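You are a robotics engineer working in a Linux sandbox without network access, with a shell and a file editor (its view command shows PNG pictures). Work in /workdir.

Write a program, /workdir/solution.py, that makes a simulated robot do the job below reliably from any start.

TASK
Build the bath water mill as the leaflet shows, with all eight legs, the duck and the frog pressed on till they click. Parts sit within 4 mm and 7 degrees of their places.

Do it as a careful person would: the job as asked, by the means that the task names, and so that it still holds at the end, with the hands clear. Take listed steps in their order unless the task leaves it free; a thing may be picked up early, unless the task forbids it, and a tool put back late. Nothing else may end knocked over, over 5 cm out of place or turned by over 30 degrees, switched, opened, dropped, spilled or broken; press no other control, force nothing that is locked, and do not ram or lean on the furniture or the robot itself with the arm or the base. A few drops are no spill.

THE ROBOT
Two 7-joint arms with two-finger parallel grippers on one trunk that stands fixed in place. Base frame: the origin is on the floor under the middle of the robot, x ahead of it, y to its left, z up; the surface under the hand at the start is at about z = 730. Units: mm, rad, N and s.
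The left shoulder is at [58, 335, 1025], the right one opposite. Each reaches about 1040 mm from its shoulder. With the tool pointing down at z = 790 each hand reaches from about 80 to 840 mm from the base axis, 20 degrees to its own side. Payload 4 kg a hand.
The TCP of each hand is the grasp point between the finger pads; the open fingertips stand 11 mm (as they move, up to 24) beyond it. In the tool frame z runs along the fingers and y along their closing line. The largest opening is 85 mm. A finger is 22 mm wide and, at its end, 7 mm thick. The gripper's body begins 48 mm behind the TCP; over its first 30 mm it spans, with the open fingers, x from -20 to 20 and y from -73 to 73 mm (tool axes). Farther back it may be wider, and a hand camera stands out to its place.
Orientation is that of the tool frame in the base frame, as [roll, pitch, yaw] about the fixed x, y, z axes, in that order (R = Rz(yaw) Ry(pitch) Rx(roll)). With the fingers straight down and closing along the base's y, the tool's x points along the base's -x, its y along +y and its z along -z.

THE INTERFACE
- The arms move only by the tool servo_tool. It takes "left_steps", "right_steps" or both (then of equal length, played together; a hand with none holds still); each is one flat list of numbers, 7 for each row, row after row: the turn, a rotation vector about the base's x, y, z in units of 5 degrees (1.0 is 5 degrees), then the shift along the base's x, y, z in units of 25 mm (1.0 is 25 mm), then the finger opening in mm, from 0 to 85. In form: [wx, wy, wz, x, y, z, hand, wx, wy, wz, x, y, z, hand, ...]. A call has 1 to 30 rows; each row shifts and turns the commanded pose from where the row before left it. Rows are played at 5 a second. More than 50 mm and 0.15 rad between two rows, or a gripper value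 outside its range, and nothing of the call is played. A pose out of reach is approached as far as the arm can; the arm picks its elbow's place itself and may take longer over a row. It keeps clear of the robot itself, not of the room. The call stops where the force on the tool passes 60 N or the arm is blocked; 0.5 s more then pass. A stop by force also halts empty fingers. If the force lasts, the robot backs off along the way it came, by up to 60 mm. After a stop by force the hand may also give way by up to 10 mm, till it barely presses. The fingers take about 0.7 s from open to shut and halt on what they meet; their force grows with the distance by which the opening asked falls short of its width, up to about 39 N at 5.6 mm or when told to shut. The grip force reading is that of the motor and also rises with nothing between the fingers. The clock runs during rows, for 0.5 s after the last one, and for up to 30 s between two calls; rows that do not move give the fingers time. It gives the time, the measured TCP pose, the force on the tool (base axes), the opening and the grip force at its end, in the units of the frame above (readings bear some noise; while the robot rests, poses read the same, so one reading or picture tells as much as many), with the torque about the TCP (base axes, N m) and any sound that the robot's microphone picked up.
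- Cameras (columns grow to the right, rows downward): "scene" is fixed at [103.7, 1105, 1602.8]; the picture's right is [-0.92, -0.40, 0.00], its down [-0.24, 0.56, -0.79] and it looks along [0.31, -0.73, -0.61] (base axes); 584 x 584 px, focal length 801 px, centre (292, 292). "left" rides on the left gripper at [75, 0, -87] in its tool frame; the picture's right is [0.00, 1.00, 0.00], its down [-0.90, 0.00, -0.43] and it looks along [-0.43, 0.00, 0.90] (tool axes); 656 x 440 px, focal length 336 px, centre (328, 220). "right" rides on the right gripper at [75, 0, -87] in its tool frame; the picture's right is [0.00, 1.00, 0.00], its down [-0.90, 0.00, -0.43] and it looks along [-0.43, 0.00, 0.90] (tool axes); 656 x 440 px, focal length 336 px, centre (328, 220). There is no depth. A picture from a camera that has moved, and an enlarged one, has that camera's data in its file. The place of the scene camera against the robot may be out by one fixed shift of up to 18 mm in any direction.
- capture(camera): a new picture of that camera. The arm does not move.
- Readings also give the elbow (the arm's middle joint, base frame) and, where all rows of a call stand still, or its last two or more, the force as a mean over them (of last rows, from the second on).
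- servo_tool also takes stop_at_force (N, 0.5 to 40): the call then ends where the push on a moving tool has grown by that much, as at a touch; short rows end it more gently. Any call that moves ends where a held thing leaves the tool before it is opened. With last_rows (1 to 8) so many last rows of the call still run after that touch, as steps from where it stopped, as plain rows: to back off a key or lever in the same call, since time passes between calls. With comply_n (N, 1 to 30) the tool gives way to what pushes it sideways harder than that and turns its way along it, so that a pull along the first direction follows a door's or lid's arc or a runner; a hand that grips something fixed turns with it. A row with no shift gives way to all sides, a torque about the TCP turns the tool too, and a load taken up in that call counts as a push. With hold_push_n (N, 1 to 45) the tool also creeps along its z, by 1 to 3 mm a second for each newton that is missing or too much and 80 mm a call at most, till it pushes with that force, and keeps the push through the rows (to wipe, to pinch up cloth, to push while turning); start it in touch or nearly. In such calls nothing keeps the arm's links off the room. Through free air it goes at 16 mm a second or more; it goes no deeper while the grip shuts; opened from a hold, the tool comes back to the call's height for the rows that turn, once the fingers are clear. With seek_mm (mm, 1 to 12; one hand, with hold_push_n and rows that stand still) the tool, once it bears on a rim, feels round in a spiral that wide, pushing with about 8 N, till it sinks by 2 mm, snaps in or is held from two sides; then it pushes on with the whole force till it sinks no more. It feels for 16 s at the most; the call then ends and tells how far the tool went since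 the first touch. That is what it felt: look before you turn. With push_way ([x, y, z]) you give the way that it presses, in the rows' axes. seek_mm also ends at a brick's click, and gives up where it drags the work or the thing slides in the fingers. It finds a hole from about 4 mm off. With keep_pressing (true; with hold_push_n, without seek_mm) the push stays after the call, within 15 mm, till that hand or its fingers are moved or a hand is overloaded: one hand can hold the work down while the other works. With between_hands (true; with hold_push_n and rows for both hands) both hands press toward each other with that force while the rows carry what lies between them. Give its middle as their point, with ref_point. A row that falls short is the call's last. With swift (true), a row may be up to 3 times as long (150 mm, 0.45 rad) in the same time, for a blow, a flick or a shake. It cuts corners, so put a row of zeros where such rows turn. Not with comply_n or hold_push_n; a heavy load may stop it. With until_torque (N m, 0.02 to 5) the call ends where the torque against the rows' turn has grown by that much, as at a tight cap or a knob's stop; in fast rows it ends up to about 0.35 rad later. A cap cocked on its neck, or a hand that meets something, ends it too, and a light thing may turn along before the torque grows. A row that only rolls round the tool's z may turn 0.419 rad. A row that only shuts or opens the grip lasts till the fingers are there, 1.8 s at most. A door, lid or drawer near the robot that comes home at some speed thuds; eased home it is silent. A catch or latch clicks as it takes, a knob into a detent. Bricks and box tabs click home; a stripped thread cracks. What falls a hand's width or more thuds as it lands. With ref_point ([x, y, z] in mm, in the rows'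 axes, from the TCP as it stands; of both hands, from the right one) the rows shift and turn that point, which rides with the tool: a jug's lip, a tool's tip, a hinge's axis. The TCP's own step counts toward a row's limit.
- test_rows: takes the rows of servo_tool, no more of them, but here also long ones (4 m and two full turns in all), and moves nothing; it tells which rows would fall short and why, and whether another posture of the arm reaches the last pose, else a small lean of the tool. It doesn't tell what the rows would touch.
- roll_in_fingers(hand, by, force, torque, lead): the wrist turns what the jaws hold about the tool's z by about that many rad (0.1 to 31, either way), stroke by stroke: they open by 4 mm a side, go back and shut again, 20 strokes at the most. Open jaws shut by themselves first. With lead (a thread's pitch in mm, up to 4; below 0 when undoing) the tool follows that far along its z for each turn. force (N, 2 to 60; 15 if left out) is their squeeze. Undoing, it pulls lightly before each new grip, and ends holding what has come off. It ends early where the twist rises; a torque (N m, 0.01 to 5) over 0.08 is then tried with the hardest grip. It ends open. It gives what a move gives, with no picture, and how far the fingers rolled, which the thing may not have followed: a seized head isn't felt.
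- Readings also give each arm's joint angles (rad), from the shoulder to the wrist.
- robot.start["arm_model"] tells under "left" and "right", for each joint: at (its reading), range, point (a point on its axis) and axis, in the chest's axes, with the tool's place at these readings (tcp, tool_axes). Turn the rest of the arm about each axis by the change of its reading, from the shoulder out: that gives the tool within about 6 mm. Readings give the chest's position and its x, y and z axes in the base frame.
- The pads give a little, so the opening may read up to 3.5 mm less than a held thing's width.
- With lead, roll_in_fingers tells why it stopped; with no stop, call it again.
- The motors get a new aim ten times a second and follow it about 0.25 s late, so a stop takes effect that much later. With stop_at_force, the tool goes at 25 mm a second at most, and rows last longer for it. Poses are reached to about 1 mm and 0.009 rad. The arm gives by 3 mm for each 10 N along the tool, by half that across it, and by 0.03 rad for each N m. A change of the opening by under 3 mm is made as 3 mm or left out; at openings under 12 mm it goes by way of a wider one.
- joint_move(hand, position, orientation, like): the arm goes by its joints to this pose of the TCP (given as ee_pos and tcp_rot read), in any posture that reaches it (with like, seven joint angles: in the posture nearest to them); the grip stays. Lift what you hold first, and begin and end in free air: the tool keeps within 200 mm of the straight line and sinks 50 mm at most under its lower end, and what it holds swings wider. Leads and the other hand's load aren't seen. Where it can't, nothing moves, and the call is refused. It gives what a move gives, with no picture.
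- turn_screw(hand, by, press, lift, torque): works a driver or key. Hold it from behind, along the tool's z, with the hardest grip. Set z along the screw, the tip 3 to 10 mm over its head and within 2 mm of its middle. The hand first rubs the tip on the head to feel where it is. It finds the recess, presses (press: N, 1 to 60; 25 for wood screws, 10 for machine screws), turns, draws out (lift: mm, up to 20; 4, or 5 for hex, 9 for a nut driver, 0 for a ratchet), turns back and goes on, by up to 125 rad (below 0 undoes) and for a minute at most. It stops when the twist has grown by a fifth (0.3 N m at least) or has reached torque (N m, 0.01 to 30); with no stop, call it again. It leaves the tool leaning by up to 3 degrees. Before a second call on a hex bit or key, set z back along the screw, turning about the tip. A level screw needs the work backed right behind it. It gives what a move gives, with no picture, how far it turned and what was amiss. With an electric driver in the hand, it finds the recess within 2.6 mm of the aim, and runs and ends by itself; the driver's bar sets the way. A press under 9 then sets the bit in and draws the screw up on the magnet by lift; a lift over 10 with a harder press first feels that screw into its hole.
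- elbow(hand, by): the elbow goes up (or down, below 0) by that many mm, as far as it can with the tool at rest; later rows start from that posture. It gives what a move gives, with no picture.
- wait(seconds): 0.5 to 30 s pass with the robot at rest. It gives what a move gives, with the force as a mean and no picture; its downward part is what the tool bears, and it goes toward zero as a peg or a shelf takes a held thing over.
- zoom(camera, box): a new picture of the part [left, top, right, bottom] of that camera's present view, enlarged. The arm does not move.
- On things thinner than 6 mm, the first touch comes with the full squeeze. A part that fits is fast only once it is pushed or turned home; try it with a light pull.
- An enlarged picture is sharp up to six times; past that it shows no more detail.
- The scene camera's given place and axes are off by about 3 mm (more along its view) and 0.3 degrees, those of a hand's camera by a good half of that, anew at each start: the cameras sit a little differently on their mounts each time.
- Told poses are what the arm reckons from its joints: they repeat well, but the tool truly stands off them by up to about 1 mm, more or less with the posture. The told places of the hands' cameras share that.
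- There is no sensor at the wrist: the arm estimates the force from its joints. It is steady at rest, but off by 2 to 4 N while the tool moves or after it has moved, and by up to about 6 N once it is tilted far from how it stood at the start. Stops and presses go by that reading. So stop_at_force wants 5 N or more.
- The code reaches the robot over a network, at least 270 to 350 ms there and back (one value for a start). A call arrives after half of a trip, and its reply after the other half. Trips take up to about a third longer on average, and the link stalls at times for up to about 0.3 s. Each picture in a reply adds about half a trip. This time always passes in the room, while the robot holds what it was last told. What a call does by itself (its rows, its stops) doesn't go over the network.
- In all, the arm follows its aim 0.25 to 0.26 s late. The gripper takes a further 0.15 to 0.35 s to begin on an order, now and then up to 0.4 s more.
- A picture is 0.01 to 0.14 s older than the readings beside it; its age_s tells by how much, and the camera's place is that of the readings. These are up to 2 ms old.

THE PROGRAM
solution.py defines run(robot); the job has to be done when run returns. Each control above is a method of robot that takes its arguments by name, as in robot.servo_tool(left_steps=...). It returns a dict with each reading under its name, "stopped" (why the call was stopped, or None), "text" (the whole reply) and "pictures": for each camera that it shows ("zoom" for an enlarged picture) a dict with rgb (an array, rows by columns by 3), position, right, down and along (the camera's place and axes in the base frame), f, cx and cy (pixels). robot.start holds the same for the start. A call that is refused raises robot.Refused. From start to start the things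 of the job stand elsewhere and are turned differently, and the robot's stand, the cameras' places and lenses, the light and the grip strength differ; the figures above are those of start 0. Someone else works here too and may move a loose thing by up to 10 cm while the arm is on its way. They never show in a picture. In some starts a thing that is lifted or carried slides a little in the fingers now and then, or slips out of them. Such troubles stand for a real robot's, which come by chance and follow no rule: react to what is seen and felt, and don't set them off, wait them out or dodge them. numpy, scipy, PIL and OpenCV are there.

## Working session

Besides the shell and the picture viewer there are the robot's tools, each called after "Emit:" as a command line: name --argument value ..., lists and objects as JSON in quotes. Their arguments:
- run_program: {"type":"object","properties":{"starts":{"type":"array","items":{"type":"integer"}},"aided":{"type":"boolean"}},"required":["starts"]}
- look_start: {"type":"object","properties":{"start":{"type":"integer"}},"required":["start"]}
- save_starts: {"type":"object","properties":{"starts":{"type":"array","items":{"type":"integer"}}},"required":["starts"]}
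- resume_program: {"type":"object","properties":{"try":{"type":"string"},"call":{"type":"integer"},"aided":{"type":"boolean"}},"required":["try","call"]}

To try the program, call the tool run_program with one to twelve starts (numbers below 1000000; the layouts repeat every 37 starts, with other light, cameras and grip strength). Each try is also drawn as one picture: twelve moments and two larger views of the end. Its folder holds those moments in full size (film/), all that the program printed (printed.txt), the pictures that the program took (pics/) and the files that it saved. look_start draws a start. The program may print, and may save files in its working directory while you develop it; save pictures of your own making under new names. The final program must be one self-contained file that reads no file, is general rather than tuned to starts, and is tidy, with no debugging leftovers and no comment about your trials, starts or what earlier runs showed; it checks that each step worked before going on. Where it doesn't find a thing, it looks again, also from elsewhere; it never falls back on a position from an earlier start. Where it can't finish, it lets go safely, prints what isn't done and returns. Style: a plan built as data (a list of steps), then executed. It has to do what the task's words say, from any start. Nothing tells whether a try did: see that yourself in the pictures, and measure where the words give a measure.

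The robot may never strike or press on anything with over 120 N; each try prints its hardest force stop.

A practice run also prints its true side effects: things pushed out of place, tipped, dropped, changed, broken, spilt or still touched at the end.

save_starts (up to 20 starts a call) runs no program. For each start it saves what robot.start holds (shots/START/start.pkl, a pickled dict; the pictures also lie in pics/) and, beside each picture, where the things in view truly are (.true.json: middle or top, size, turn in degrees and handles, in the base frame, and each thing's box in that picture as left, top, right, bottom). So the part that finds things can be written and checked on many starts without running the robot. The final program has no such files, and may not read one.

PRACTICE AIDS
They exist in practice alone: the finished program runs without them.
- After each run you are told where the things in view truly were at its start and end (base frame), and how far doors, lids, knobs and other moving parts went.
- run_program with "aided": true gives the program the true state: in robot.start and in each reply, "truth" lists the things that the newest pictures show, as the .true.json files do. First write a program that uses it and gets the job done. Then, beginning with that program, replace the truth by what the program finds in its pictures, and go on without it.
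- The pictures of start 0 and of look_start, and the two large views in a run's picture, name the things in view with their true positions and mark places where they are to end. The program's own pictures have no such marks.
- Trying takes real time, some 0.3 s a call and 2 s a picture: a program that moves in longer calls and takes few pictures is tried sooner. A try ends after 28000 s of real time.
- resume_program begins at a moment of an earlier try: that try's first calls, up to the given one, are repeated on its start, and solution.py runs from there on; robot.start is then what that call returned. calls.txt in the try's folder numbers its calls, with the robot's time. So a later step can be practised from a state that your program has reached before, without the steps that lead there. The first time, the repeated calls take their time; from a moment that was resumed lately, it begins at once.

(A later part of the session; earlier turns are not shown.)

```bash
cd /workdir; cat src/30_vision.py src/35_search.py
```

```text
# ---------------------------------------------------------------- pictures

WOOD_RGB = np.array([132.0, 98.0, 69.0])
HUES = [  # colour, hue from, hue to, least saturation
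    (WOOD, 12, 31, 0.25), (TAN, 31, 42, 0.33), (RED, -4, 12, 0.4), (PINK, -50, -4, 0.2), (ORANGE, 13, 31, 0.67),
    (YELLOW, 37, 62, 0.67), (YELLOW, 41.5, 62, 0.52), (YELLOW, 43, 55, 0.43), (GREEN, 68, 145, 0.25),
    (TEAL, 168, 203, 0.25), (BLUE, 207, 250, 0.28), (RUST, 12, 20, 0.58)]
PAINTS = (RED, PINK, ORANGE, YELLOW, GREEN, TEAL, BLUE, RUST)
PASSES_FOR = np.eye(13, dtype=bool)  # rust is red that mirrors the wood, or orange in the shade
PASSES_FOR[RUST, [RED, ORANGE]] = True
MOUNT = pose((75, 0, -87.3), np.array([[0, 1, 0], [-0.9026, 0, -0.4304], [-0.4304, 0, 0.9026]]).T)
Silhouette = namedtuple('Silhouette', 'colour corners normals offsets box faces')
Fit = namedtuple('Fit', 'pose share count drifts doubts', defaults=((), ()))


def wood_gain(pictures):
    """Channel gains that give the table top its usual colour."""
    rgb = np.concatenate([cv2.blur(p['rgb'], (5, 5))[::4, ::4].reshape(-1, 3) for p in pictures]).astype('f4')
    h, s, v = cv2.cvtColor(rgb[None] / 255, cv2.COLOR_RGB2HSV)[0].T
    wood = (h > 10) & (h < 48) & (s > 0.25) & (s < 0.67) & (v > 0.15)
    if wood.sum() < 200:
        return np.ones(3)
    return WOOD_RGB / rgb[wood & (h < np.percentile(h[wood], 70))].mean(0)


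def camera_of(picture):
    return pose(picture['position'], np.array([picture[k] for k in ('right', 'down', 'along')], float).T)


class View:
    """One picture with its camera, and a colour class for each pixel. DARK means hidden, as by a finger."""

    def __init__(self, picture, camera, gain, dark=0.5):
        self.camera, self.f, self.centre = camera, picture['f'], np.array([picture['cx'], picture['cy']]) - 0.5
        self.rgb = cv2.GaussianBlur(picture['rgb'].astype('f4') * gain.astype('f4'), (0, 0), 0.7)
        self.size = np.array(self.rgb.shape[1::-1])
        h, s, v = cv2.split(cv2.cvtColor(self.rgb / 255, cv2.COLOR_RGB2HSV))
        h = (h + 90) % 360 - 90
        label = np.zeros(h.shape, 'u1')
        for colour, low, high, least in HUES:
            label[(h >= low) & (h < high) & (s > least)] = colour
        label[(s < 0.24) & (v > 0.5)] = WHITE
        grey = ((s < 0.3) & (v < dark) & ~np.isin(label, PAINTS)) | (v < 0.06)
        label[cv2.morphologyEx(grey.astype('u1'), cv2.MORPH_OPEN, np.ones((5, 5), 'u1')) > 0] = DARK
        self.label = np.pad(label, 1, constant_values=DARK)
        self.known, self.hands, self.doubt = {}, [], None

    def shift(self, by):
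        self.camera, self.known = shifted(self.camera, by), {}

    def pixels(self, local):
        return local[..., :2] * (self.f / np.maximum(local[..., 2:], 1e-3)) + self.centre

    def classes(self, uv):
        i = np.clip(uv + 1.5, 0, self.size + 1).astype(int)
        return self.label[i[..., 1], i[..., 0]]

    def at(self, points):
        return self.classes(self.pixels(apply(inverse(self.camera), points)))

    def covers(self, things):
        """The silhouettes of the hands and of these things, which may hide others."""
        keys = [(id(t.shape), t.pose.tobytes()) for t in things]
        for key, thing in zip(keys, things):
                self.known[key] = silhouettes(thing.shape.solids, thing.pose, self)
        return self.hands + [s for key in keys for s in self.known[key]]


def before_camera(local, near=15.0):
    """Cuts a convex solid at the camera's near plane."""
    front = local[:, 2] > near
    if front.all() or not front.any():
        return local[front]
    a, b = local[front][:, None], local[~front][None]
    cut = a + (b - a) * (a[..., 2:] - near) / (a[..., 2:] - b[..., 2:])
    return np.concatenate([local[front], cut.reshape(-1, 3)])


def silhouette(view, colour, local, faces=None):
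    """A convex solid's outline: its corners (camera frame) and the outward normals and offsets of its sides."""
    uv = view.pixels(local)
    order = cv2.convexHull(uv.astype('f4'), returnPoints=False)[:, 0]
    side = uv[np.roll(order, -1)] - uv[order]
    normals = unit(side[:, ::-1] * (1, -1))
    return Silhouette(colour, local[order], normals, np.sum(normals * uv[order], 1), (uv.min(0), uv.max(0)), faces)


def silhouettes(solids, where, view):
    to_camera, found = inverse(view.camera) @ where, []
    for part in solids:
        part = moved(part, to_camera)
        local = before_camera(part.corners)
        if len(local) > 2:
            found.append(silhouette(view, part.colour, local, part.planes[part.planes[:, 3] > 0]))
    return [s for s in found if (s.box[1] > 0).all() and (s.box[0] < view.size).all()]


def along(outer, spacing):
    """Evenly spaced points on a silhouette, with its normals there."""
    side = np.roll(outer.corners, -1, 0) - outer.corners
    length = np.linalg.norm(side, axis=1) + 1e-9
    ends = np.cumsum(length)
    at = np.arange(spacing / 2, ends[-1], spacing)
    i = np.searchsorted(ends, at)
    return outer.corners[i] + side[i] * (1 - (ends[i] - at) / length[i])[:, None], outer.normals[i]


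def uncovered(view, local, normal, colours, covers, alike=True):
    """Which outline points are neither behind a cover nor (with alike) against one of their own colour."""
    uv = view.pixels(local) + 2 * normal
    keep = np.all((uv > 5) & (uv < view.size - 6), 1)
    keep &= (view.classes(uv + normal) != DARK) | ((colours == WHITE) & (view.classes(uv - 5 * normal) != DARK))
    if not covers:
        return keep
    boxes = np.array([c.box for c in covers])
    near = np.all((uv > boxes[:, :1] - 2) & (uv < boxes[:, 1:] + 2), -1)
    for k in np.flatnonzero((near & keep).any(1)):
        cover, test = covers[k], np.flatnonzero(near[k] & keep)
        outside = (uv[test] @ cover.normals.T - cover.offsets).max(1, initial=-1)
        same = (colours[test] == abs(cover.colour)) & alike
        keep[test[same & (outside < 0)]] = False
        test = test[~same & (outside < 1)]
        if len(test):
            keep[test] = (local[test] @ cover.faces[:, :3].T + cover.faces[:, 3]).max(1, initial=-9) > -0.3
    return keep


def outline(shape, where, view, covers=()):
    """The visible points of a shape's outline: camera-frame points, outward normals in the picture, colours."""
    spacing = np.clip(shape.reach / 22, 1.2, 3.0)
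    own = silhouettes(shape.solids, where, view)
    found = [(*along(s, spacing), s.colour) for s in own if s.colour > 0]
    if not found:
        return np.zeros((0, 3)), np.zeros((0, 2)), np.zeros(0, int)
    local, normal = np.concatenate([f[0] for f in found]), np.concatenate([f[1] for f in found])
    colours = np.concatenate([np.full(len(f[0]), f[2]) for f in found])
    covers = own + list(covers)
    keep = uncovered(view, local, normal, colours, covers)
    pieces = [(local[keep], normal[keep], colours[keep])]
    to_camera = inverse(view.camera) @ where
    for colour, top, bottom in shape.holes:
        top, bottom = apply(to_camera, top), apply(to_camera, bottom)
        if min(top[:, 2].min(), bottom[:, 2].min()) > 15:
            rim, out = along(silhouette(view, colour, top), spacing / 2)
            far = silhouette(view, colour, bottom)
            colours = np.full(len(rim), colour)
            keep = ((view.pixels(rim) - 2 * out) @ far.normals.T - far.offsets).max(1) < -2
            keep &= uncovered(view, rim, -out, colours, covers, alike=False)
            pieces.append((rim[keep], -out[keep], colours[keep]))
    return [np.concatenate(column) for column in zip(*pieces)]


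def find_edges(view, uv, normal, colours, reach):
    """How many pixels outward the colour's edge lies from each point (NaN: none within reach)."""
    t = np.arange(-reach - 3, reach + 4)
    seen = view.classes(uv[:, None] + t[:, None] * normal[:, None])
    inside = np.cumsum(PASSES_FOR[seen, colours[:, None]], 1)
    inside = np.pad(inside, ((0, 0), (1, 0)))
    step = (2 * inside[:, 3:-3] - inside[:, :-6] - inside[:, 6:]) / 3
    at = t[2:-3] + 0.5
    best = np.argmax(np.where(step > 0.6, step - 0.6 * np.abs(at) / reach, -9), 1)
    rows = np.arange(len(uv))
    valid = (step[rows, best] > 0.6) & ((seen[rows, best + 5] != DARK) | (colours == WHITE))
    fine = at[best][:, None] + np.arange(-3, 3.1, 0.5)
    spots = (uv[:, None] + fine[..., None] * normal[:, None]).astype('f4')
    rgb = cv2.remap(view.rgb, spots[..., 0], spots[..., 1], cv2.INTER_LINEAR, borderMode=cv2.BORDER_REPLICATE)
    way = unit(rgb[:, :2].mean(1) - rgb[:, -2:].mean(1))
    slope = np.maximum(np.sum((rgb[:, :-2] - rgb[:, 2:]) * way[:, None], -1), 0)
    slope = np.maximum(slope - 0.35 * slope.max(1, keepdims=True), 0) + 1e-6
    return np.where(valid, np.sum(slope * fine[:, 1:-1], 1) / slope.sum(1), np.nan)


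def edge_terms(shape, where, view, covers, reach_mm):
    """The outline's misses in mm, their derivatives by a turn and a shift, pixel sizes, and its point count."""
    local, normal, colours = outline(shape, where, view, covers)
    if len(local) == 0:
        return np.zeros(0), np.zeros((0, 6)), np.zeros(0), 0
    scale = local[:, 2] / view.f
    reach = int(np.clip(reach_mm / np.median(scale), 2.5, 70))
    miss = find_edges(view, view.pixels(local), normal, colours, reach) * scale
    ok = ~np.isnan(miss)
    local, normal = local[ok], normal[ok]
    way = np.c_[normal, -np.sum(normal * local[:, :2], 1) / local[:, 2]] @ view.camera[:3, :3].T
    arm = apply(view.camera, local) - point(where, shape.middle)
    return miss[ok], np.c_[np.cross(arm, way), way], scale[ok], len(ok)


COARSE = (9, 6, 4, 2.5, 1.5, 1, 0.8)
FREE = (30, 30, 30, 30, 30, 30)
LEVEL = (0.5, 0.5, 30, 30, 30, 30)
FLAT = (0.1, 0.1, 20, 30, 30, 0.3)


def fit(shape, start, views, others=(), spread=FREE, reaches=COARSE, axes=np.eye(3), slack=0.8, depth=0.012):
    """Moves a shape until its outline lies on its colours' edges; tells which share of the outline then does.

    spread: how far (degrees about, mm along the axes) it is expected to be from the start.
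    reaches: within how many mm each round looks for the edges.
    slack, depth: how far each view may be out, in mm (unless it has a doubt of its own) and along its sight, as a
    share of the distance. These drifts are estimated along with the pose; doubts are their covariances.
    """
    where, axes = start, np.kron(np.eye(2), axes)
    stiff = axes @ np.diag(1 / (np.array(spread) * np.repeat([np.pi / 180, 1], 3)) ** 2) @ axes.T
    covers = [v.covers(others) for v in views]
    sights = [depth * (point(start, shape.middle) - v.camera[:3, 3]) for v in views]
    firm = [np.linalg.inv((mm ** 2 * np.eye(3) if v.doubt is None else v.doubt) + np.outer(s, s))
            for v, s, mm in zip(views, sights, np.broadcast_to(slack, len(views)))]
    drifts = np.zeros((len(views), 3))
    for reach in reaches:
        terms = [edge_terms(shape, shifted(where, d), v, c, reach) for v, c, d in zip(views, covers, drifts)]
        terms = [(miss + slope[:, 3:] @ d, slope, scale, n) for (miss, slope, scale, n), d in zip(terms, drifts)]
        off = np.r_[log_rot(start[:3, :3] @ where[:3, :3].T), point(start, shape.middle) - point(where, shape.middle)]
        move = np.zeros(6)
        for band in (1.0, 0.25, 0.1):
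            lhs, rhs, parts = stiff, stiff @ off, []
            for (miss, slope, scale, _), drift, hold in zip(terms, drifts, firm):
                rest = miss - slope @ move - slope[:, 3:] @ drift
                noise = 0.5 * scale + 0.06
                weight = 1 / (1 + (rest / np.maximum(band * reach, noise)) ** 2) ** 2
                weight /= 4 * noise ** 2 + (0.4 * max(reach - 1.5, 0)) ** 2
                h, g = slope.T @ (slope * weight[:, None]), slope.T @ (weight * miss)
                give = np.linalg.inv(h[3:, 3:] + hold)
                lhs, rhs = lhs + h - h[:, 3:] @ give @ h[3:], rhs + g - h[:, 3:] @ give @ g[3:]
                parts.append((give, h, g))
            move = np.linalg.solve(lhs, rhs)
            drifts = [give @ (g[3:] - h[3:] @ move) for give, h, g in parts]
        where = shifted(turned(where, exp_rot(move[:3]), point(where, shape.middle)), move[3:])
    hits = sum(np.sum(np.abs(miss - slope @ move - slope[:, 3:] @ d) < np.maximum(0.6, 0.9 * scale))
               for (miss, slope, scale, _), d in zip(terms, drifts))
    count = sum(t[3] for t in terms)
    return Fit(where, hits / (count + 5), count, drifts, [give for give, _, _ in parts])


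def camera_mount(picture):
    """Where a hand camera truly sits in the tool frame, from how it sees its own open finger pads."""
    solids = []
    for side in (-1, 1):
        solids += [(DARK, pad_corners((side * 42.5, side * 49), 10.7) + (0.3, 0, 0)),
                   (-DARK, grid((-10, 10), (side * 46.5, side * 57.5), (-45, 6))),
                   (-DARK, grid((-20, 20), (side * 38.5, side * 57.5), (-45, -24)))]
    found = fit(Shape(solids), pose(), [View(picture, MOUNT, wood_gain([picture]), dark=0.58)],
                spread=(0.01, 0.01, 0.01, 3, 3, 3), reaches=(5, 3, 2, 1, 0.8, 0.8), slack=0.01, depth=0)
    return shifted(MOUNT, -found.pose[:3, 3])


# ---------------------------------------------------------------- finding things

RANDOM = np.random.default_rng(0)


def spread_out(points, count):
    """An evenly spread choice of points."""
    chosen, gap = [], np.full(len(points), np.inf)
    for _ in range(count):
        chosen.append(points[gap.argmax()])
        gap = np.minimum(gap, np.linalg.norm(points - chosen[-1], axis=1))
    return np.array(chosen)


@functools.lru_cache(None)
def probes(kind):
    """Points inside a thing and points round it; for what lies flat, just above the table."""
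    low, high = kind.shape.corners.min(0) - 12, kind.shape.corners.max(0) + 12
    if not kind.tumbled:
        low[2], high[2], high[0] = 6, 6, min(high[0], 150)
    points = RANDOM.uniform(low, high, (12000, 3))
    gap = kind.shape.beyond(points)
    return spread_out(points[gap < np.median(gap[gap < 0]) / 2], 50), spread_out(points[(gap > 5) & (gap < 10)], 50)


class Votes:
    """What colours a set of views sees at each point of a lattice over the table."""
    STEP, LOW, SPREAD = 4.0, np.array([170.0, -620.0, TABLE - 2]), (860, 1360)

    def __init__(self, views, height):
        self.size = (np.array([*self.SPREAD, height]) / self.STEP).astype(int)
        self.points = (grid(*map(np.arange, self.size)) * self.STEP + self.LOW).astype('f4')
        self.views = [copy.copy(v) for v in views]
        self.labels = np.stack([v.at(self.points) for v in views])
        self.open = np.ones(self.size, bool)
        self.open[[0, -1]] = self.open[:, [0, -1]] = self.open[:, :, [0, -1]] = False

    def share(self, *colours):
        """The share of the views that see one of these colours, among those that see the point at all."""
        some = np.flatnonzero(np.any([(self.labels == c).any(0) for c in colours], 0) & self.open.ravel())
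        labels = np.stack([v.at(self.points[some]) for v in self.views])
        share = np.zeros(self.size, 'f4')
        share.flat[some] = np.isin(labels, colours).sum(0) / np.maximum(np.sum(labels != DARK, 0), 2)
        return share

    def table(self):
        """The part of the table top that is in view, as a prism."""
        labels = self.labels[:, 1::self.size[2]]
        wood = np.isin(labels, (WOOD, TAN, *PAINTS)).sum(0) > 0.7 * np.sum(labels != DARK, 0)
        wood = ndimage.binary_opening(wood.reshape(self.size[:2]), iterations=3)
        patches = ndimage.label(wood)[0]
        cells = np.argwhere(patches == np.bincount(patches[wood], minlength=1).argmax())
        corners = cells[ConvexHull(cells).vertices] * self.STEP + self.LOW[:2]
        return solid(WOOD, np.array([(*c, z) for c in corners for z in (0, 3000)]))

    def keep_over(self, table):
        self.open &= (beyond(table.planes, self.points[::self.size[2]]) < 15).reshape(*self.size[:2], 1)

    def strike_out(self, thing):
        """Takes a known thing's room and pixels out of the vote."""
        corners = apply(thing.pose, thing.shape.corners)
        low, high = (np.clip((c - self.LOW) / self.STEP, 0, self.size).astype(int)
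                     for c in (corners.min(0), corners.max(0) + 2 * self.STEP))
        box = tuple(map(slice, low, high))
        self.open[box] &= thing.shape.beyond(self.points.reshape(*self.size, 3)[box], thing.pose) > 1
        for view in self.views if thing.shape.colour != TAN else ():
            mask = np.zeros(view.label.shape, 'u1')
            for s in silhouettes(thing.shape.solids, thing.pose, view):
                cv2.fillConvexPoly(mask, np.clip(view.pixels(s.corners) + 1.5, -2e4, 2e4).astype('i4'), 1)
            mask = (cv2.dilate(mask, np.ones((7, 7), 'u1')) > 0) & (view.label == thing.shape.colour)
            view.label = np.where(mask, np.uint8(DARK), view.label)

    def guesses(self, kind, count):
        """Poses at which a kind's shape is filled with its colour and not surrounded by it, best first."""
        inner, outer = probes(kind)
        support = self.share(kind.shape.colour) ** 2
        if not kind.tumbled:
            support = ndimage.uniform_filter(self.share(kind.shape.colour) - self.share(WOOD), (3, 3, 1))
        support = support.ravel()
        strong = np.flatnonzero(support > 0.3)
        if len(strong) < 10:
            return []
        spots, weights = np.r_[inner, outer].astype('f4'), np.repeat([1 / len(inner), -0.5 / len(outer)], 50)
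        strides = np.array([self.size[1] * self.size[2], self.size[2], 1])

        def score(poses):
            cells = apply((pose(0.5 - self.LOW / self.STEP, np.eye(3) / self.STEP) @ poses).astype('f4'), spots)
            return support[np.clip(cells.astype('i4'), 0, self.size - 1) @ strides] @ weights

        n = 12000
        rot = turn(EZ, RANDOM.uniform(*kind.headings, n))
        tumbled = RANDOM.random(n) < kind.tumbled
        rot[tumbled] = Rotation.random(n, RANDOM).as_matrix()[tumbled]
        at = self.points[RANDOM.choice(strong, n)] - (rot @ inner[RANDOM.integers(50, size=n), :, None])[..., 0]
        loose = np.array([1, 1, 1, 1, 1, 1] if kind.tumbled else [0, 0, 1, 1, 1, 0])
        at[:, 2] = at[:, 2] if kind.tumbled else TABLE
        poses = pose(at, rot)
        poses = poses[np.argsort(-score(poses))[:50]]
        for size in np.geomspace(np.clip(kind.shape.reach / 8, 5, 16), 1.2, 12):
            steps = RANDOM.normal(size=(len(poses), 24, 6)) * loose * size * np.repeat([1.2 / kind.shape.reach, 1], 3)
            steps[:, 0] = 0
            rot = exp_rot(steps[..., :3].reshape(-1, 3)).reshape(-1, 24, 3, 3) @ poses[:, None, :3, :3]
            tries = pose(point(poses, kind.shape.middle)[:, None] + steps[..., 3:] - rot @ kind.shape.middle, rot)
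            scores = score(tries)
            poses = tries[np.arange(len(tries)), scores.argmax(1)]
        chosen = []
        for where in poses[np.argsort(-scores.max(1))]:
            if len(chosen) < count and not any(kind.alike(where, other, 8, 30) for other in chosen):
                chosen.append(where)
        return chosen


def seeing(views, kind, where):
    """The views that show some of a thing."""
    spots = apply(where, probes(kind)[0])
    return [v for v in views if np.mean(v.at(spots) != DARK) > 0.15]


def settled(kind, where):
    """The nearest pose in which a kind with flat sides would rest on one."""
    if not kind.boxy:
        return where
    up = max(np.r_[where[:3, :3].T, -where[:3, :3].T], key=lambda way: way[2])
    return turned(where, align(up, EZ), point(where, kind.shape.middle))


def oddness(kind, where, others):
    """A penalty for poses that are sunk into the table or into other things, upside down or on an edge."""
    shape, middle = kind.shape, point(where, kind.shape.middle)
    corners, core = apply(where, shape.corners), apply(where, probes(kind)[0])
    near = [t for t in others if kind.tumbled and t.shape.colour != TAN
            and np.linalg.norm(t.middle - middle) < shape.reach + t.shape.reach]
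    depths = [-t.shape.beyond(corners, t.pose).min() for t in near if shape.reach < 40]
    sunk = max([TABLE - corners[:, 2].min()] + depths)
    shared = max((np.mean(t.shape.beyond(core, t.pose) < 0) for t in near), default=0)
    upside_down = (where[2, 2] < -0.8) * (0.2 if kind is HOPPER and corners[:, 2].min() > TABLE + 25 else 0.06)
    askew = apart(where, settled(kind, where))[1]
    return 0.04 * max(sunk - 2.5, 0) + max(shared - 0.2, 0) + upside_down + 0.004 * np.clip(askew - 4, 0, 20)


def refine(kind, where, views, others, reaches=COARSE, spread=FREE):
    """The best outline fit near a pose, also trying the poses that look much the same."""
    views = seeing(views, kind, where)

    def tried(start, level=False):
        limits = np.minimum(spread, LEVEL if level else FREE) if kind.tumbled else FLAT
        found = fit(kind.shape, start, views, others, limits, reaches)
        return found._replace(share=found.share - oddness(kind, found.pose, others))

    def worth(found):
        return found.share * (found.count + 1) ** 0.3

    best = tried(where)
    for _ in range(3 if len(kind.lookalikes) else 0):
        if best.share < 0.25 or (best.share > 0.88 and len(kind.twins) > 1):
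            break
        rival = max((tried(settled(kind, best.pose) @ t, kind.boxy) for t in kind.lookalikes), key=worth)
        if worth(rival) < 1.02 * worth(best):
            break
        best = rival
    return best


def search(kind, votes, views, others):
    """The best fit of a kind of thing anywhere in the views, or None."""
    best = Fit(None, kind.sure / 2, 0)
    for _ in range(3):
        for where in votes.guesses(kind, 6):
            found = refine(kind, where, views, others)
            if found.count > 30 and found.share > best.share:
                best = found
            if best.share > kind.sure:
                return best
        if best.share > 0.75 * kind.sure:
            break
    return best if best.count else None


def front_forward(where, views):
    """Turns the base's pose round if its lettering is on the other side."""
    ways = [where, where @ pose(rot=turn(EZ, 180))]
    return max(ways, key=lambda t: sum(np.sum(v.at(apply(t, LETTERING)) == WHITE) for v in views))
```

```bash
cd /workdir; cat src/42_relief.py; cat dev/footer.py; cat dev/world.py dev/rec.py dev/lg.sh dev/show.py dev/ed.py; ls runs | tail -30
```

```text
# ---------------------------------------------------------------- keeping clear

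ROOMY = 4.5
Skin = namedtuple('Skin', 'points coarseness')


@functools.lru_cache(None)
def hand_skin(width, gap=0):
    pieces = [(skin(part, 4 * k), k) for part, k in gripper(width, gap)]
    return Skin(np.concatenate([p for p, _ in pieces]), np.concatenate([np.full(len(p), k) for p, k in pieces]))


@functools.lru_cache(None)
def jaws_skin(width, gap):
    """The room that the pads sweep as they shut."""
    points = skin(solid(DARK, pad_corners((-width / 2 - gap, width / 2 + gap), tip(width))), 4)
    return Skin(points, np.ones(len(points)))


class Relief:
    """The height of all that stands on the table, a cell to the mm, grown sideways by each of some margins."""
    LOW, SIZE = np.array([0, -850]), np.array([1300, 1700])
    MARGINS = np.array([0, 1, 2, 3, 4, 6, 9, 13, 19, 27], 'f4')

    def __init__(self, things):
        top = np.full(self.SIZE, TABLE, 'f4')
        for thing in things:
            for box, heights in self.patches(thing.shape, thing.pose.tobytes()):
                np.maximum(top[box], heights, out=top[box])
        self.layers = np.empty((len(self.MARGINS), top.size), 'f4')
        for margin in range(int(self.MARGINS[-1]) + 1):
            self.layers[self.MARGINS == margin] = top.ravel()
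            top = cv2.dilate(top, cv2.getStructuringElement((cv2.MORPH_RECT, cv2.MORPH_CROSS)[margin % 2], (3, 3)))

    @classmethod
    @functools.lru_cache(60)
    def patches(cls, shape, where):
        found = []
        for part in shape.solids:
            part = moved(part, np.frombuffer(where).reshape(4, 4))
            cells = part.corners[:, :2] - cls.LOW
            low, high = np.clip([cells.min(0), cells.max(0) + 2], 0, cls.SIZE).astype(int)
            x, y = np.ogrid[low[0]:high[0], low[1]:high[1]]
            footprint, heights = np.zeros(high - low, 'u1'), np.full(high - low, part.corners[:, 2].max(), 'f4')
            if footprint.size:
                cv2.fillConvexPoly(footprint, cv2.convexHull((16 * (cells - low)[:, ::-1]).astype('i4')), 1, shift=4)
                for a, b, c, d in part.planes[part.planes[:, 2] > 0.15]:
                    np.minimum(heights, -(a * (x + cls.LOW[0]) + d) / c - b * (y + cls.LOW[1]) / c, out=heights)
                found.append((tuple(map(slice, low, high)), heights * footprint))
        return found

    def cells(self, points):
        x, y = (np.clip(points[..., i] + (0.5 - self.LOW[i]), 0, self.SIZE[i] - 1).astype('i4') for i in (0, 1))
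        return x * int(self.SIZE[1]) + y

    def height(self, points):
        return self.layers[0][self.cells(points)]

    def clearance(self, poses, body):
        """How far a body keeps off everything at each pose, in mm for each unit of its coarseness, up to ROOMY."""
        out = np.full(len(poses), ROOMY)
        points, wanted = body.points.astype('f4'), (ROOMY * body.coarseness).astype('f4')
        for first in range(0, len(poses), 200):
            at = apply(poses[first:first + 200].astype('f4'), points)
            cells = self.cells(at)
            i, k = np.nonzero(2 * (at[..., 2] - self.layers[-1][cells]) < wanted)
            room = np.minimum(self.MARGINS[:, None], 2 * (at[i, k, 2] - self.layers[:, cells[i, k]])).max(0)
            np.minimum.at(out, first + i, room / body.coarseness[k])
        return out



# ================= DEV ONLY
import contextlib,sys,time,pickle,traceback,os
np.set_printoptions(suppress=True,precision=1,linewidth=200)
_S={'n':0,'pic':0,'t':0,'truth':[],'rec':[],'call':0}
def _log(*a): print(f"[{_S['t']:.0f} c{_S['call']}]",*a,flush=True)
_call=Hand.call
def _c(self,control,**k):
    _S['call']+=1
    try: r=getattr(self.robot,control)
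    except Exception: raise
    class W:
        Refused=self.robot.Refused
    rob=self.robot; box={}
    def f(**kk):
        try: box['r']=r(**kk)
        except rob.Refused as e: _log('REFUSED',self.side,control,str(e)[:80],self.read('joint angles').round(2).tolist(),np.round(kk.get('like',[]),2).tolist(),self.tool[:3,3],np.round(kk.get('position',[]))); _S['call']-=1; raise
        return box['r']
    w=W(); setattr(w,control,f); self.robot=w
    try: return _call(self,control,**k)
    finally:
        self.robot=rob; r=box.get('r')
        if r:
            _S['t']=r.get('time',_S['t'])
            if r.get('truth'):
                _S['truth']=r['truth']
                for t in r['truth']:
                    for nm in('frog','duck','base'):
                        if nm in t['name']: _S[nm]=(_S['call'],t)
            for p in r['pictures'].values(): _S['pic']+=1; p['idx']=_S['call']
            extra=[l for l in r['text'].split('\n') if not l.startswith(('left_','right_','chest','time'))]
            if control not in('capture','zoom') and (r['stopped'] or 'seek_mm' in k or any('heard' in l or 'reach' in l or 'short' in l for l in extra)):
                _log('   !',self.side,control,str(r['stopped'])[:70],' / '.join(l for l in extra if not l.startswith(('stopped','left joints','right joints')))[:120],self.tool[:3,3],self.read('ft_force'))
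Hand.call=_c
_vo=Hand.view_of
def _v(self,p):
    v=_vo(self,p); v.idx=p.get('idx'); v.gain=self.gain; v.hs=[(round(float(2*abs(s[0].corners[:,1]).min())),t) for s,t in p['hands']]; return v
Hand.view_of=_v
_fit=fit
def _true(shape,where):
    c=point(where,shape.middle); T=[t for t in _S['truth'] if np.linalg.norm(t['centre']-c)<25]
    if not T: return ''
    t=min(T,key=lambda t:np.linalg.norm(t['centre']-c)); return f"true[{t['name'][-8:]}] d={c-t['centre']} tilt={t.get('tilt')} yaw={t.get('yaw')}"
def _save(tag,shape,start,f,views,others):
    ims=[]
    for v,d in zip(views,list(f.drifts)+[np.zeros(3)]*3):
        im=np.clip(v.rgb,0,255).astype('u1').copy()
        for u in v.pixels(outline(shape,shifted(f.pose,d),v,v.covers(others))[0]): cv2.circle(im,(int(u[0]*16),int(u[1]*16)),14,(255,0,255),-1,cv2.LINE_AA,4)
        ims.append(im)
    if ims: cv2.imwrite(f"f{_S['call']:04d}_{tag}{len(_S['rec'])%10}.jpg",np.hstack(ims)[...,::-1],[1,85])
    _S['rec'].append(dict(call=_S['call'],tag=tag,kind=next((k.name for k in CONTENTS if k.shape is shape),None),start=start,pose=f.pose,views=[(v.idx,v.camera,v.gain,v.hs) for v in views],others=[(t.kind.name,t.pose) for t in others],table=_S.get('table')))
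def fit(shape,start,views,others=(),*a,**k):
    f=_fit(shape,start,views,others,*a,**k); who=sys._getframe(1).f_code.co_name
    if who=='watch' and len(views)==1: return f
    _S['sh']=f.share
    if who in('measure','measureSLID','watch','check','confirm'):
        _log(f'   {who} {f.share:.2f}/{f.count} mv={point(f.pose,shape.middle)-point(start,shape.middle)} rot={np.degrees(log_rot(f.pose[:3,:3]@start[:3,:3].T))}',np.array(f.drifts).ravel() if who=='watch' else _true(shape,f.pose))
        _save(who,shape,start,f,views,others)
    return f
_fih=fit_in_hand
def fit_in_hand(thing,tool,grip,views,others,rg):
    f,slid=_fih(thing,tool,grip,views,others,rg); who='measure'+'SLID'*bool(slid); start=tool@grip; shape=thing.shape
    _log(f'   {who} {f.share:.2f}/{f.count} mv={point(f.pose,shape.middle)-point(start,shape.middle)} rot={np.degrees(log_rot(f.pose[:3,:3]@start[:3,:3].T))}',_true(shape,f.pose))
    _save(who,shape,start,f,views,others); return f,slid
_refine=refine
def refine(kind,where,views,others,*a,**k):
    f=_refine(kind,where,views,others,*a,**k); who=sys._getframe(1).f_code.co_name
    if who=='inspect' or (who=='confirm' and f.share>_S['sh']+.1):
        _log(f'   {who}-refine {kind.name} {f.share:.2f}/{f.count} mv={point(f.pose,kind.shape.middle)-point(where,kind.shape.middle)} turn={apart(where@kind.twins,f.pose)[1].min():.0f} z={f.pose[:3,2].round(2).tolist()}',_true(kind.shape,f.pose))
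        _save(who+kind.name[:3],kind.shape,where,f._replace(drifts=[]),views,others)
    return f
def _wrap(cls,name,say):
    f=getattr(cls,name)
    def g(self,*a,**k):
        r=f(self,*a,**k); m=say(self,r,*a,**k)
        if m: _log(m)
        return r
    setattr(cls,name,g)
_pu=Job.pick_up
def _p(s,m):
    _log(f"MOVE {s.to_do()[0].kind.name}: {m.hand.side} {m.thing.kind.name} at {m.thing.middle} z{m.thing.pose[2,2]:.1f} cost {m.cost:.1f} w{m.width} gap {m.gap} tilt {angle((m.thing.pose@m.grasp)[:3,2],-EZ):.0f} lean {angle(m.grasp[:3,2],-EZ):.0f} rest {None if m.rest is None else (m.rest[:3,3].round().tolist(),float(round(m.rest[2,2],1)))}")
    _S['table']=s.table.corners; return _pu(s,m)
Job.pick_up=_p
_wrap(Hand,'fingers',lambda s,r,o:o==0 and f"   shut {s.read('grip_width')} F {s.read('ft_force')}")
_wrap(Hand,'press',lambda s,r,n,**k:f"   press {n} {k} clicked={s.held.clicked} at {s.tool[:3,3]} F {s.read('ft_force')}")
def _chk(s,r,h,t,st):
    p=[x for x in _S['rec'] if x['call']==_S['call'] and x['tag']=='check'][0]['pose']
    return f"{'DONE' if t.step else 'DOUBT'} {t.kind.name} local {(inverse(s.base.pose)@p)[:3,3]} err {np.array(apart(nearest_twin(t.kind,s.seat(st),p),p))} todo {len(s.to_do())} cpu {time.process_time():.0f} real {time.time()-_S['t0']:.0f}"
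_wrap(Job,'check',_chk)
_wrap(Job,'tidy_mill',lambda s,m,st: (st not in s.to_do()) and f'BOOKED {st.kind.name}')
_pf=Job.push_free
def _q(s,k):
    _log('MOVE push',k.thing.kind.name); _pf(s,k); _log('   pushed',k.thing.middle)
Job.push_free=_q
_wrap(Bench,'routes',lambda s,r,h,rl,g: len(r)!=1 and f'   via {len(r)}')
_wrap(Bench,'unwind',lambda s,r,h,rl: f'   UNWIND {h.side} {h.posture.round(2).tolist()} {h.tool[:3,3]}')
_wrap(Bench,'take_stock',lambda s,r,v:'STOCK '+' '.join(f"{t.kind.name[:3]}:{'NONE' if t.pose is None else t.middle.round().astype(int).tolist()}" for t in s.things))
_lg=Job.let_go
def _l(self,hand):
    _log('   let go at',hand.tool[:3,3],'F',hand.read('ft_force'),'part',hand.held and (inverse(self.base.pose)@hand.held.pose)[:3,3]); return _lg(self,hand)
Job.let_go=_l
_wd=Job.withdraw
def _w(s):
    if not s.to_do() and _S['truth']:
        t=next(t for t in s.things if t.kind is FROG); h=s.hands[int(t.middle[1]<0)]; views=[]
        with contextlib.suppress(Mishap):
            tools=viewpoints(t.middle,(170,210,260),(15,35,55)); sights=(tools@MOUNT)[:,:3,3]-t.middle
            rays=t.middle+unit(sights)[:,None]*np.arange(25,200,6)[:,None]
            cost=20*(s.relief(t).height(rays)>rays[...,2]).any(1)+np.linalg.norm(sights,axis=1)/40
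            for k in range(3):
                j=s.face(h,tools,cost); views.append(h.view(t.middle,35)); cost=cost+np.interp(angle(sights,sights[j]),(0,34,35),(12,3,0))
            f=_fit(t.shape,t.pose,views,s.known(t),(3,3,30,3,3,3)); _save('frog',t.shape,t.pose,f,views,s.known(t))
            tb=_S['base'][1]['yaw']; hd=lambda T:np.degrees(np.arctan2(T[1,0],T[0,0]))
            _log('TRUTH',f"frog {f.share:.2f} yaw {(hd(f.pose)+90-tb+180)%360-180:.1f} base {(hd(s.base.pose)-tb+180)%360-180:.1f}")
    _wd(s)
Job.withdraw=_w
def _state(s):
    return dict(things=[(t.pose,t.step and PLAN.index(t.step),t.clicked) for t in s.things],table=s.table.corners,
      hands=[dict(mount=h.mount,gain=h.gain,post=h.post,post_bones=h.post_bones,bias=h.bias,opening=h.opening,lens=dict(f=h.lens['f'],cx=h.lens['cx'],cy=h.lens['cy'],rgb=np.zeros((440,656,0)))) for h in s.hands],
      start={k:v for k,v in s.hands[0].readings.items() if k in('arm_model','chest position','chest axes')})
_adv=Job.advance
def _a(s,st):
    _S.setdefault('states',{})[_S['call']]=_state(s); return _adv(s,st)
Job.advance=_a
if 'RESUME' in globals():
    import base64
    _ST=pickle.loads(base64.b64decode(RESUME)); _S['call']=_ST['call']; _init=Job.__init__; _sv=Job.survey
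    def _i(s,robot,plan):
        class R:
            def __getattr__(_,k): return getattr(robot,k)
        r=R(); r.start={**robot.start,**_ST['start'],'pictures':dict(left=None,right=None)}
        g=globals(); keep=g['camera_mount'],g['wood_gain']; g['camera_mount']=g['wood_gain']=lambda p:None
        _init(s,r,plan); g['camera_mount'],g['wood_gain']=keep
        for h,d in zip(s.hands,_ST['hands']): h.__dict__.update(d)
        for t,(T,k,c) in zip(s.things,_ST['things']): t.pose,t.step,t.clicked=T,None if k is None else PLAN[k],c
        s.table=solid(WOOD,_ST['table'])
    def _s(s):
        if not s.surveys: s.surveys=1
        else: _sv(s)
    Job.__init__=_i; Job.survey=_s
_run=run
def run(robot):
    _S['t0']=time.time()
    with open('log.txt','w') as f, contextlib.redirect_stdout(f):
        try: _run(robot)
        except Exception: traceback.print_exc(file=f)
        _log('END real',round(time.time()-_S['t0']))
    pickle.dump(_S['rec'],open('rec.pkl','wb')); pickle.dump(_S.get('states'),open('states.pkl','wb'))
    L=open('log.txt').read().split('\n')
    print(sum('DONE' in l for l in L),'done;',' '.join(l for l in L if l.startswith(('Step','Stopped','Trace','The mill')))[:300],*[l.split('TRUTH')[1] for l in L if 'TRUTH' in l],L[-2])
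import os
from rec import *
class FR:
    Refused=ValueError
    def __init__(s,n): s.start=pickle.load(open(f'/workdir/shots/{n}/start.pkl','rb'))
def job_at(run,call,tag=''):
    R=Rec(run); n=int(R.d.split('start')[1]); r=R.get(call,tag)[-1]; b=Job(FR(n),PLAN)
    for name,T in r['others']+[(r['kind'],r['pose'])]:
        t=next(t for t in b.things if t.kind.name==name and t.pose is None); t.pose=T
    b.me=t
    for st in PLAN:
        for t in b.loose():
            if t.kind is st.kind and apart(b.seat(st),t.pose)[0]<4: t.step=st; break
    f=f'/workdir/tmp/world{n}.pkl'
    b.table=solid(WOOD,pickle.load(open(f,'rb'))[1] if os.path.exists(f) else r['table']); b.choose_posts()
    for h in b.hands: place(h,h.post)
    return b
def place(h,T):
    c,s=h.ease(T[None],0); q,_,e=h.chain.postures(T[None]); s=s[0]
    h.readings.update({f'{h.side}_ee_pos':T[:3,3],f'{h.side}_tcp_rot':Rotation.from_matrix(T[:3,:3]).as_euler('xyz'),f'{h.side}_joint angles':q[0,s],f'{h.side}_elbow':e[0,s]})
from lib import *
KN={k.name:k for k in CONTENTS}
class Rec:
    def __init__(s,run):
        s.d=sorted(glob.glob(f'/workdir/runs/{run}*'),key=len)[0]; s.r=pickle.load(open(s.d+'/rec.pkl','rb'))
        s.calls=[l.split() for l in open(s.d+'/calls.txt') if l[0].isdigit()]
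        pc=[int(c[0]) for c in s.calls if c[3] in('capture','zoom')]
        fs=sorted((f for f in glob.glob(s.d+'/pics/*.png') if not f.split('/')[-1].startswith('000_')),key=lambda f:int(f.split('/')[-1].split('_')[0]))
        ref=[int(l.split()[1][1:-1]) for l in open(s.d+'/log.txt') if 'REFUSED' in l] if int(s.d.split('/')[-1][:3])<19 else []
        for x in ref: pc=[c+(c>=x) for c in pc]
        s.files=dict(zip(pc,fs))
    def views(s,r):
        out=[]
        for i,c,g,hs in r['views']:
            v=View(load(s.files[i]),c,g); v.hands=[x for w,t in hs for x in silhouettes([a for a,_ in gripper(w)],t,v)]; out.append(v)
        return out
    def others(s,r): return [Thing(KN[n],T) for n,T in r['others']]
    def get(s,call,tag=''): return [r for r in s.r if r['call']==call and r['tag'].startswith(tag)]
#!/bin/bash
# lg.sh run from to  (call numbers) [grep -v pattern]
f=$(ls -d /workdir/runs/$1* | head -1)/log.txt
awk -v a=$2 -v b=$3 '{ if (match($0,/ c[0-9]+\]/)) c=substr($0,RSTART+2,RLENGTH-3)+0; if (c>=a && c<=b) print }' $f | grep -Ev "${4:-^$}" | sed -E 's/^\[[0-9]+ c([0-9]+)\] */\1 /; s/true\[[^]]*\] //; s/\[ +/[/g; s/ +/ /g; s/\. / /g; s/\.\]/]/g; s/stopped in row ([0-9]+) \([a-z]+ hand\): the force on the tool changed by[^[]*/touch row \1 /' | cut -c1-${W:-170}
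import sys,glob,cv2,numpy as np
d=sys.argv[1]; d=sorted(glob.glob(f'/workdir/runs/{d}*'),key=len)[0]
fs=[f for a in sys.argv[2:] for f in sorted(glob.glob(f'{d}/f{int(a.split(":")[0]):04d}_{a.split(":")[1] if ":" in a else ""}*.jpg'))]
ims=[]
for f in fs:
    im=cv2.imread(f)
    for i in range(0,im.shape[1],656):
        p=im[:,i:i+656].copy(); cv2.putText(p,f.split('/')[-1][1:-4],(5,20),0,.6,(255,255,255),2); ims.append(p)
c=3 if len(ims) not in(1,2,4) else 2; c=min(c,len(ims))
while len(ims)%c: ims.append(ims[0]*0)
S=np.vstack([np.hstack(ims[i:i+c]) for i in range(0,len(ims),c)])
if c==3: S=cv2.resize(S,None,fx=.8,fy=.8,interpolation=cv2.INTER_AREA)
cv2.imwrite('/workdir/tmp/a.png',S)
def sub(f,a,b,n=None):
    f='/workdir/'+f; s=open(f).read(); assert a in s,(f,a); open(f,'w').write(s.replace(a,b) if n is None else s.replace(a,b,n))
def cut(f,a,b,new=''):
    f='/workdir/'+f; s=open(f).read(); i=s.index(a); j=s.index(b,i+1); open(f,'w').write(s[:i]+new+s[j:])
027_start98
027_start99
028_start27
028_start28
028_start29
028_start30
028_start31
028_start32
028_start33
028_start34
028_start35
028_start36
030_start27
030_start35
030_start36
031_start36
032_start27
032_start31
033_start101
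033_start102
033_start27
033_start65
033_start66
033_start67
033_start68
033_start69
033_start70
033_start71
033_start72
033_start73
```

```bash
cd /workdir/dev; grep -n "SLID\|Step" ../runs/033_start71/log.txt | head -20 | cut -c1-220; echo; grep -c SLID ../runs/0{2[5-9],3}*/log.txt | grep -v ':0' | wc -l; grep -h "measureSLID" ../runs/0{2[5-9],3}*/log.txt | wc -l
```

```text
12:Step 2: the red leg slipped out.
179:[944 c484]    measureSLID 0.78/92 mv=[-6.  -2.6 25.8] rot=[ 13.5 -29.1   0.3] true[mill leg] d=[-5.8 -2.3 23.9] tilt=1 yaw=-155.0
180:Step 5: the green leg is not held fit for its seat.
182:[961 c492]    measureSLID 0.59/59 mv=[-0.4 -0.2 -1.6] rot=[-0.4  2.5  0.2] 
184:Step 5: the left hand fell short.
185:[964 c495]    measureSLID 0.76/99 mv=[-1.3 -0.4 -2. ] rot=[-0.5  3.3  0.6] true[mill leg] d=[23.2  3.3 -8. ] tilt=120 yaw=10.0
188:Step 5: the left hand fell short.
191:Step 5: the left hand fell short.
192:[979 c505]    measureSLID 0.44/67 mv=[-10.9  -1.5  -0.7] rot=[ 1.  -6.6 -0.3] true[mill leg] d=[13.9  2.4 -8.2] tilt=123 yaw=10.0
195:Step 5: the left hand fell short.
199:Step 5: the left hand fell short.
202:Step 5: the left hand fell short.
204:[1022 c526]    measureSLID 0.57/70 mv=[-7.2 -1.5 -0.4] rot=[-0.3  2.2 -0.1] true[mill leg] d=[17.3  2.1 -7.6] tilt=120 yaw=35.0
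206:Step 5: the left hand fell short.
207:[1026 c529]    measureSLID 0.51/76 mv=[-13.8  -2.9  -0.4] rot=[-0.4  2.7 -0.2] true[mill leg] d=[11.5  0.7 -6.8] tilt=119 yaw=35.0
210:Step 5: the left hand fell short.
214:Step 5: the left hand fell short.
215:[1057 c542]    measureSLID 0.65/92 mv=[-8.6 -1.5 -1.5] rot=[-0.   0.5 -1.3] true[mill leg] d=[15.8  2.4 -8.5] tilt=120 yaw=34.0
218:Step 5: the left hand fell short.
222:Step 5: the left hand fell short.

17
48
```

```bash
cd /workdir; grep -h "slipped" runs/0{1[5-9],2,3[0-2]}*/log.txt | sort | uniq -c; ls -d runs/0{1[5-9],2,3[0-2]}* | wc -l; grep -l "slipped" runs/0{1[5-9],2,3[0-2]}*/log.txt
```

```text
      1 Step 2: the hopper slipped out.
      7 Step 2: the red leg slipped out.
      4 Step 3: the beam slipped out.
      1 Step 4: the pink wheel slipped out.
      2 Step 5: the green leg slipped out.
      2 Step 7: the hopper slipped out.
      5 Step 8: the duck slipped out.
      1 Step 8: the frog slipped out.
116
runs/015_start15/log.txt
runs/015_start17/log.txt
runs/016_start20/log.txt
runs/016_start25/log.txt
runs/016_start3/log.txt
runs/019_start14/log.txt
runs/019_start20/log.txt
runs/019_start25/log.txt
runs/019_start39/log.txt
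runs/019_start45/log.txt
runs/022_start37/log.txt
runs/023_start42/log.txt
runs/024_start86/log.txt
runs/027_start113/log.txt
runs/030_start35/log.txt
runs/030_start36/log.txt
runs/031_start36/log.txt
```

```bash
cd /workdir/dev; W=200 ./lg.sh 033_start71 465 500; python show.py 033_start71 484 492 495; grep -H "slipped\|Step" ../runs/028*/log.txt | cut -c1-120 | awk -F: '{print $1": "$2":"$3}' | uniq -c | head -50
```

```text
466 confirm 0.89/109 mv=[-0.9 -0.3 -0.1] rot=[-0.4 1.9 0.7] d=[-1.2 -0.1 0.2] tilt=90 yaw=9.0
472 shut 20.7 F [1.2 -0.3 0.3]
475 measure 0.35/89 mv=[0 -0.2 -0.6] rot=[-0 0.2 0 ] d=[-1 -0.3 0.2] tilt=90 yaw=98.0
481 watch 0.85/363 mv=[-0.2 -0.5 0.1] rot=[-0 0 -0] [0 -0.3 0.3 -0.1 -0.1 0.3]
481 measure 0.52/123 mv=[-1 -0.3 2.1] rot=[0.4 -0.8 0 ] d=[-1.2 -0.3 1 ] tilt=0 yaw=-155.0
484 watch 0.87/359 mv=[-0.2 -0.5 0.1] rot=[-0 0 -0] [-0.2 -0.2 -0.1 -0.1 -0.1 0.3]
484 measureSLID 0.78/92 mv=[-6 -2.6 25.8] rot=[13.5 -29.1 0.3] d=[-5.8 -2.3 23.9] tilt=1 yaw=-155.0
Step 5: the green leg is not held fit for its seat.
486 measure 0.81/92 mv=[-0.4 -0.2 1 ] rot=[0 -0.2 -0 ] 
492 measureSLID 0.59/59 mv=[-0.4 -0.2 -1.6] rot=[-0.4 2.5 0.2] 
493 ! left servo_tool touch row 1 [410.3 170.9 787.1] [2.7 -0.3 2 ]
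Step 5: the left hand fell short.
495 measureSLID 0.76/99 mv=[-1.3 -0.4 -2 ] rot=[-0.5 3.3 0.6] d=[23.2 3.3 -8 ] tilt=120 yaw=10.0
498 measure 0.63/94 mv=[0.8 0.1 -0.7] rot=[0.1 -0.5 -0.7] 
499 ! left servo_tool touch row 1 [411.8 171.7 785.5] [2.3 -1.3 1.7]
Step 5: the left hand fell short.grep: ../runs/028*/log.txt: No such file or directory
```

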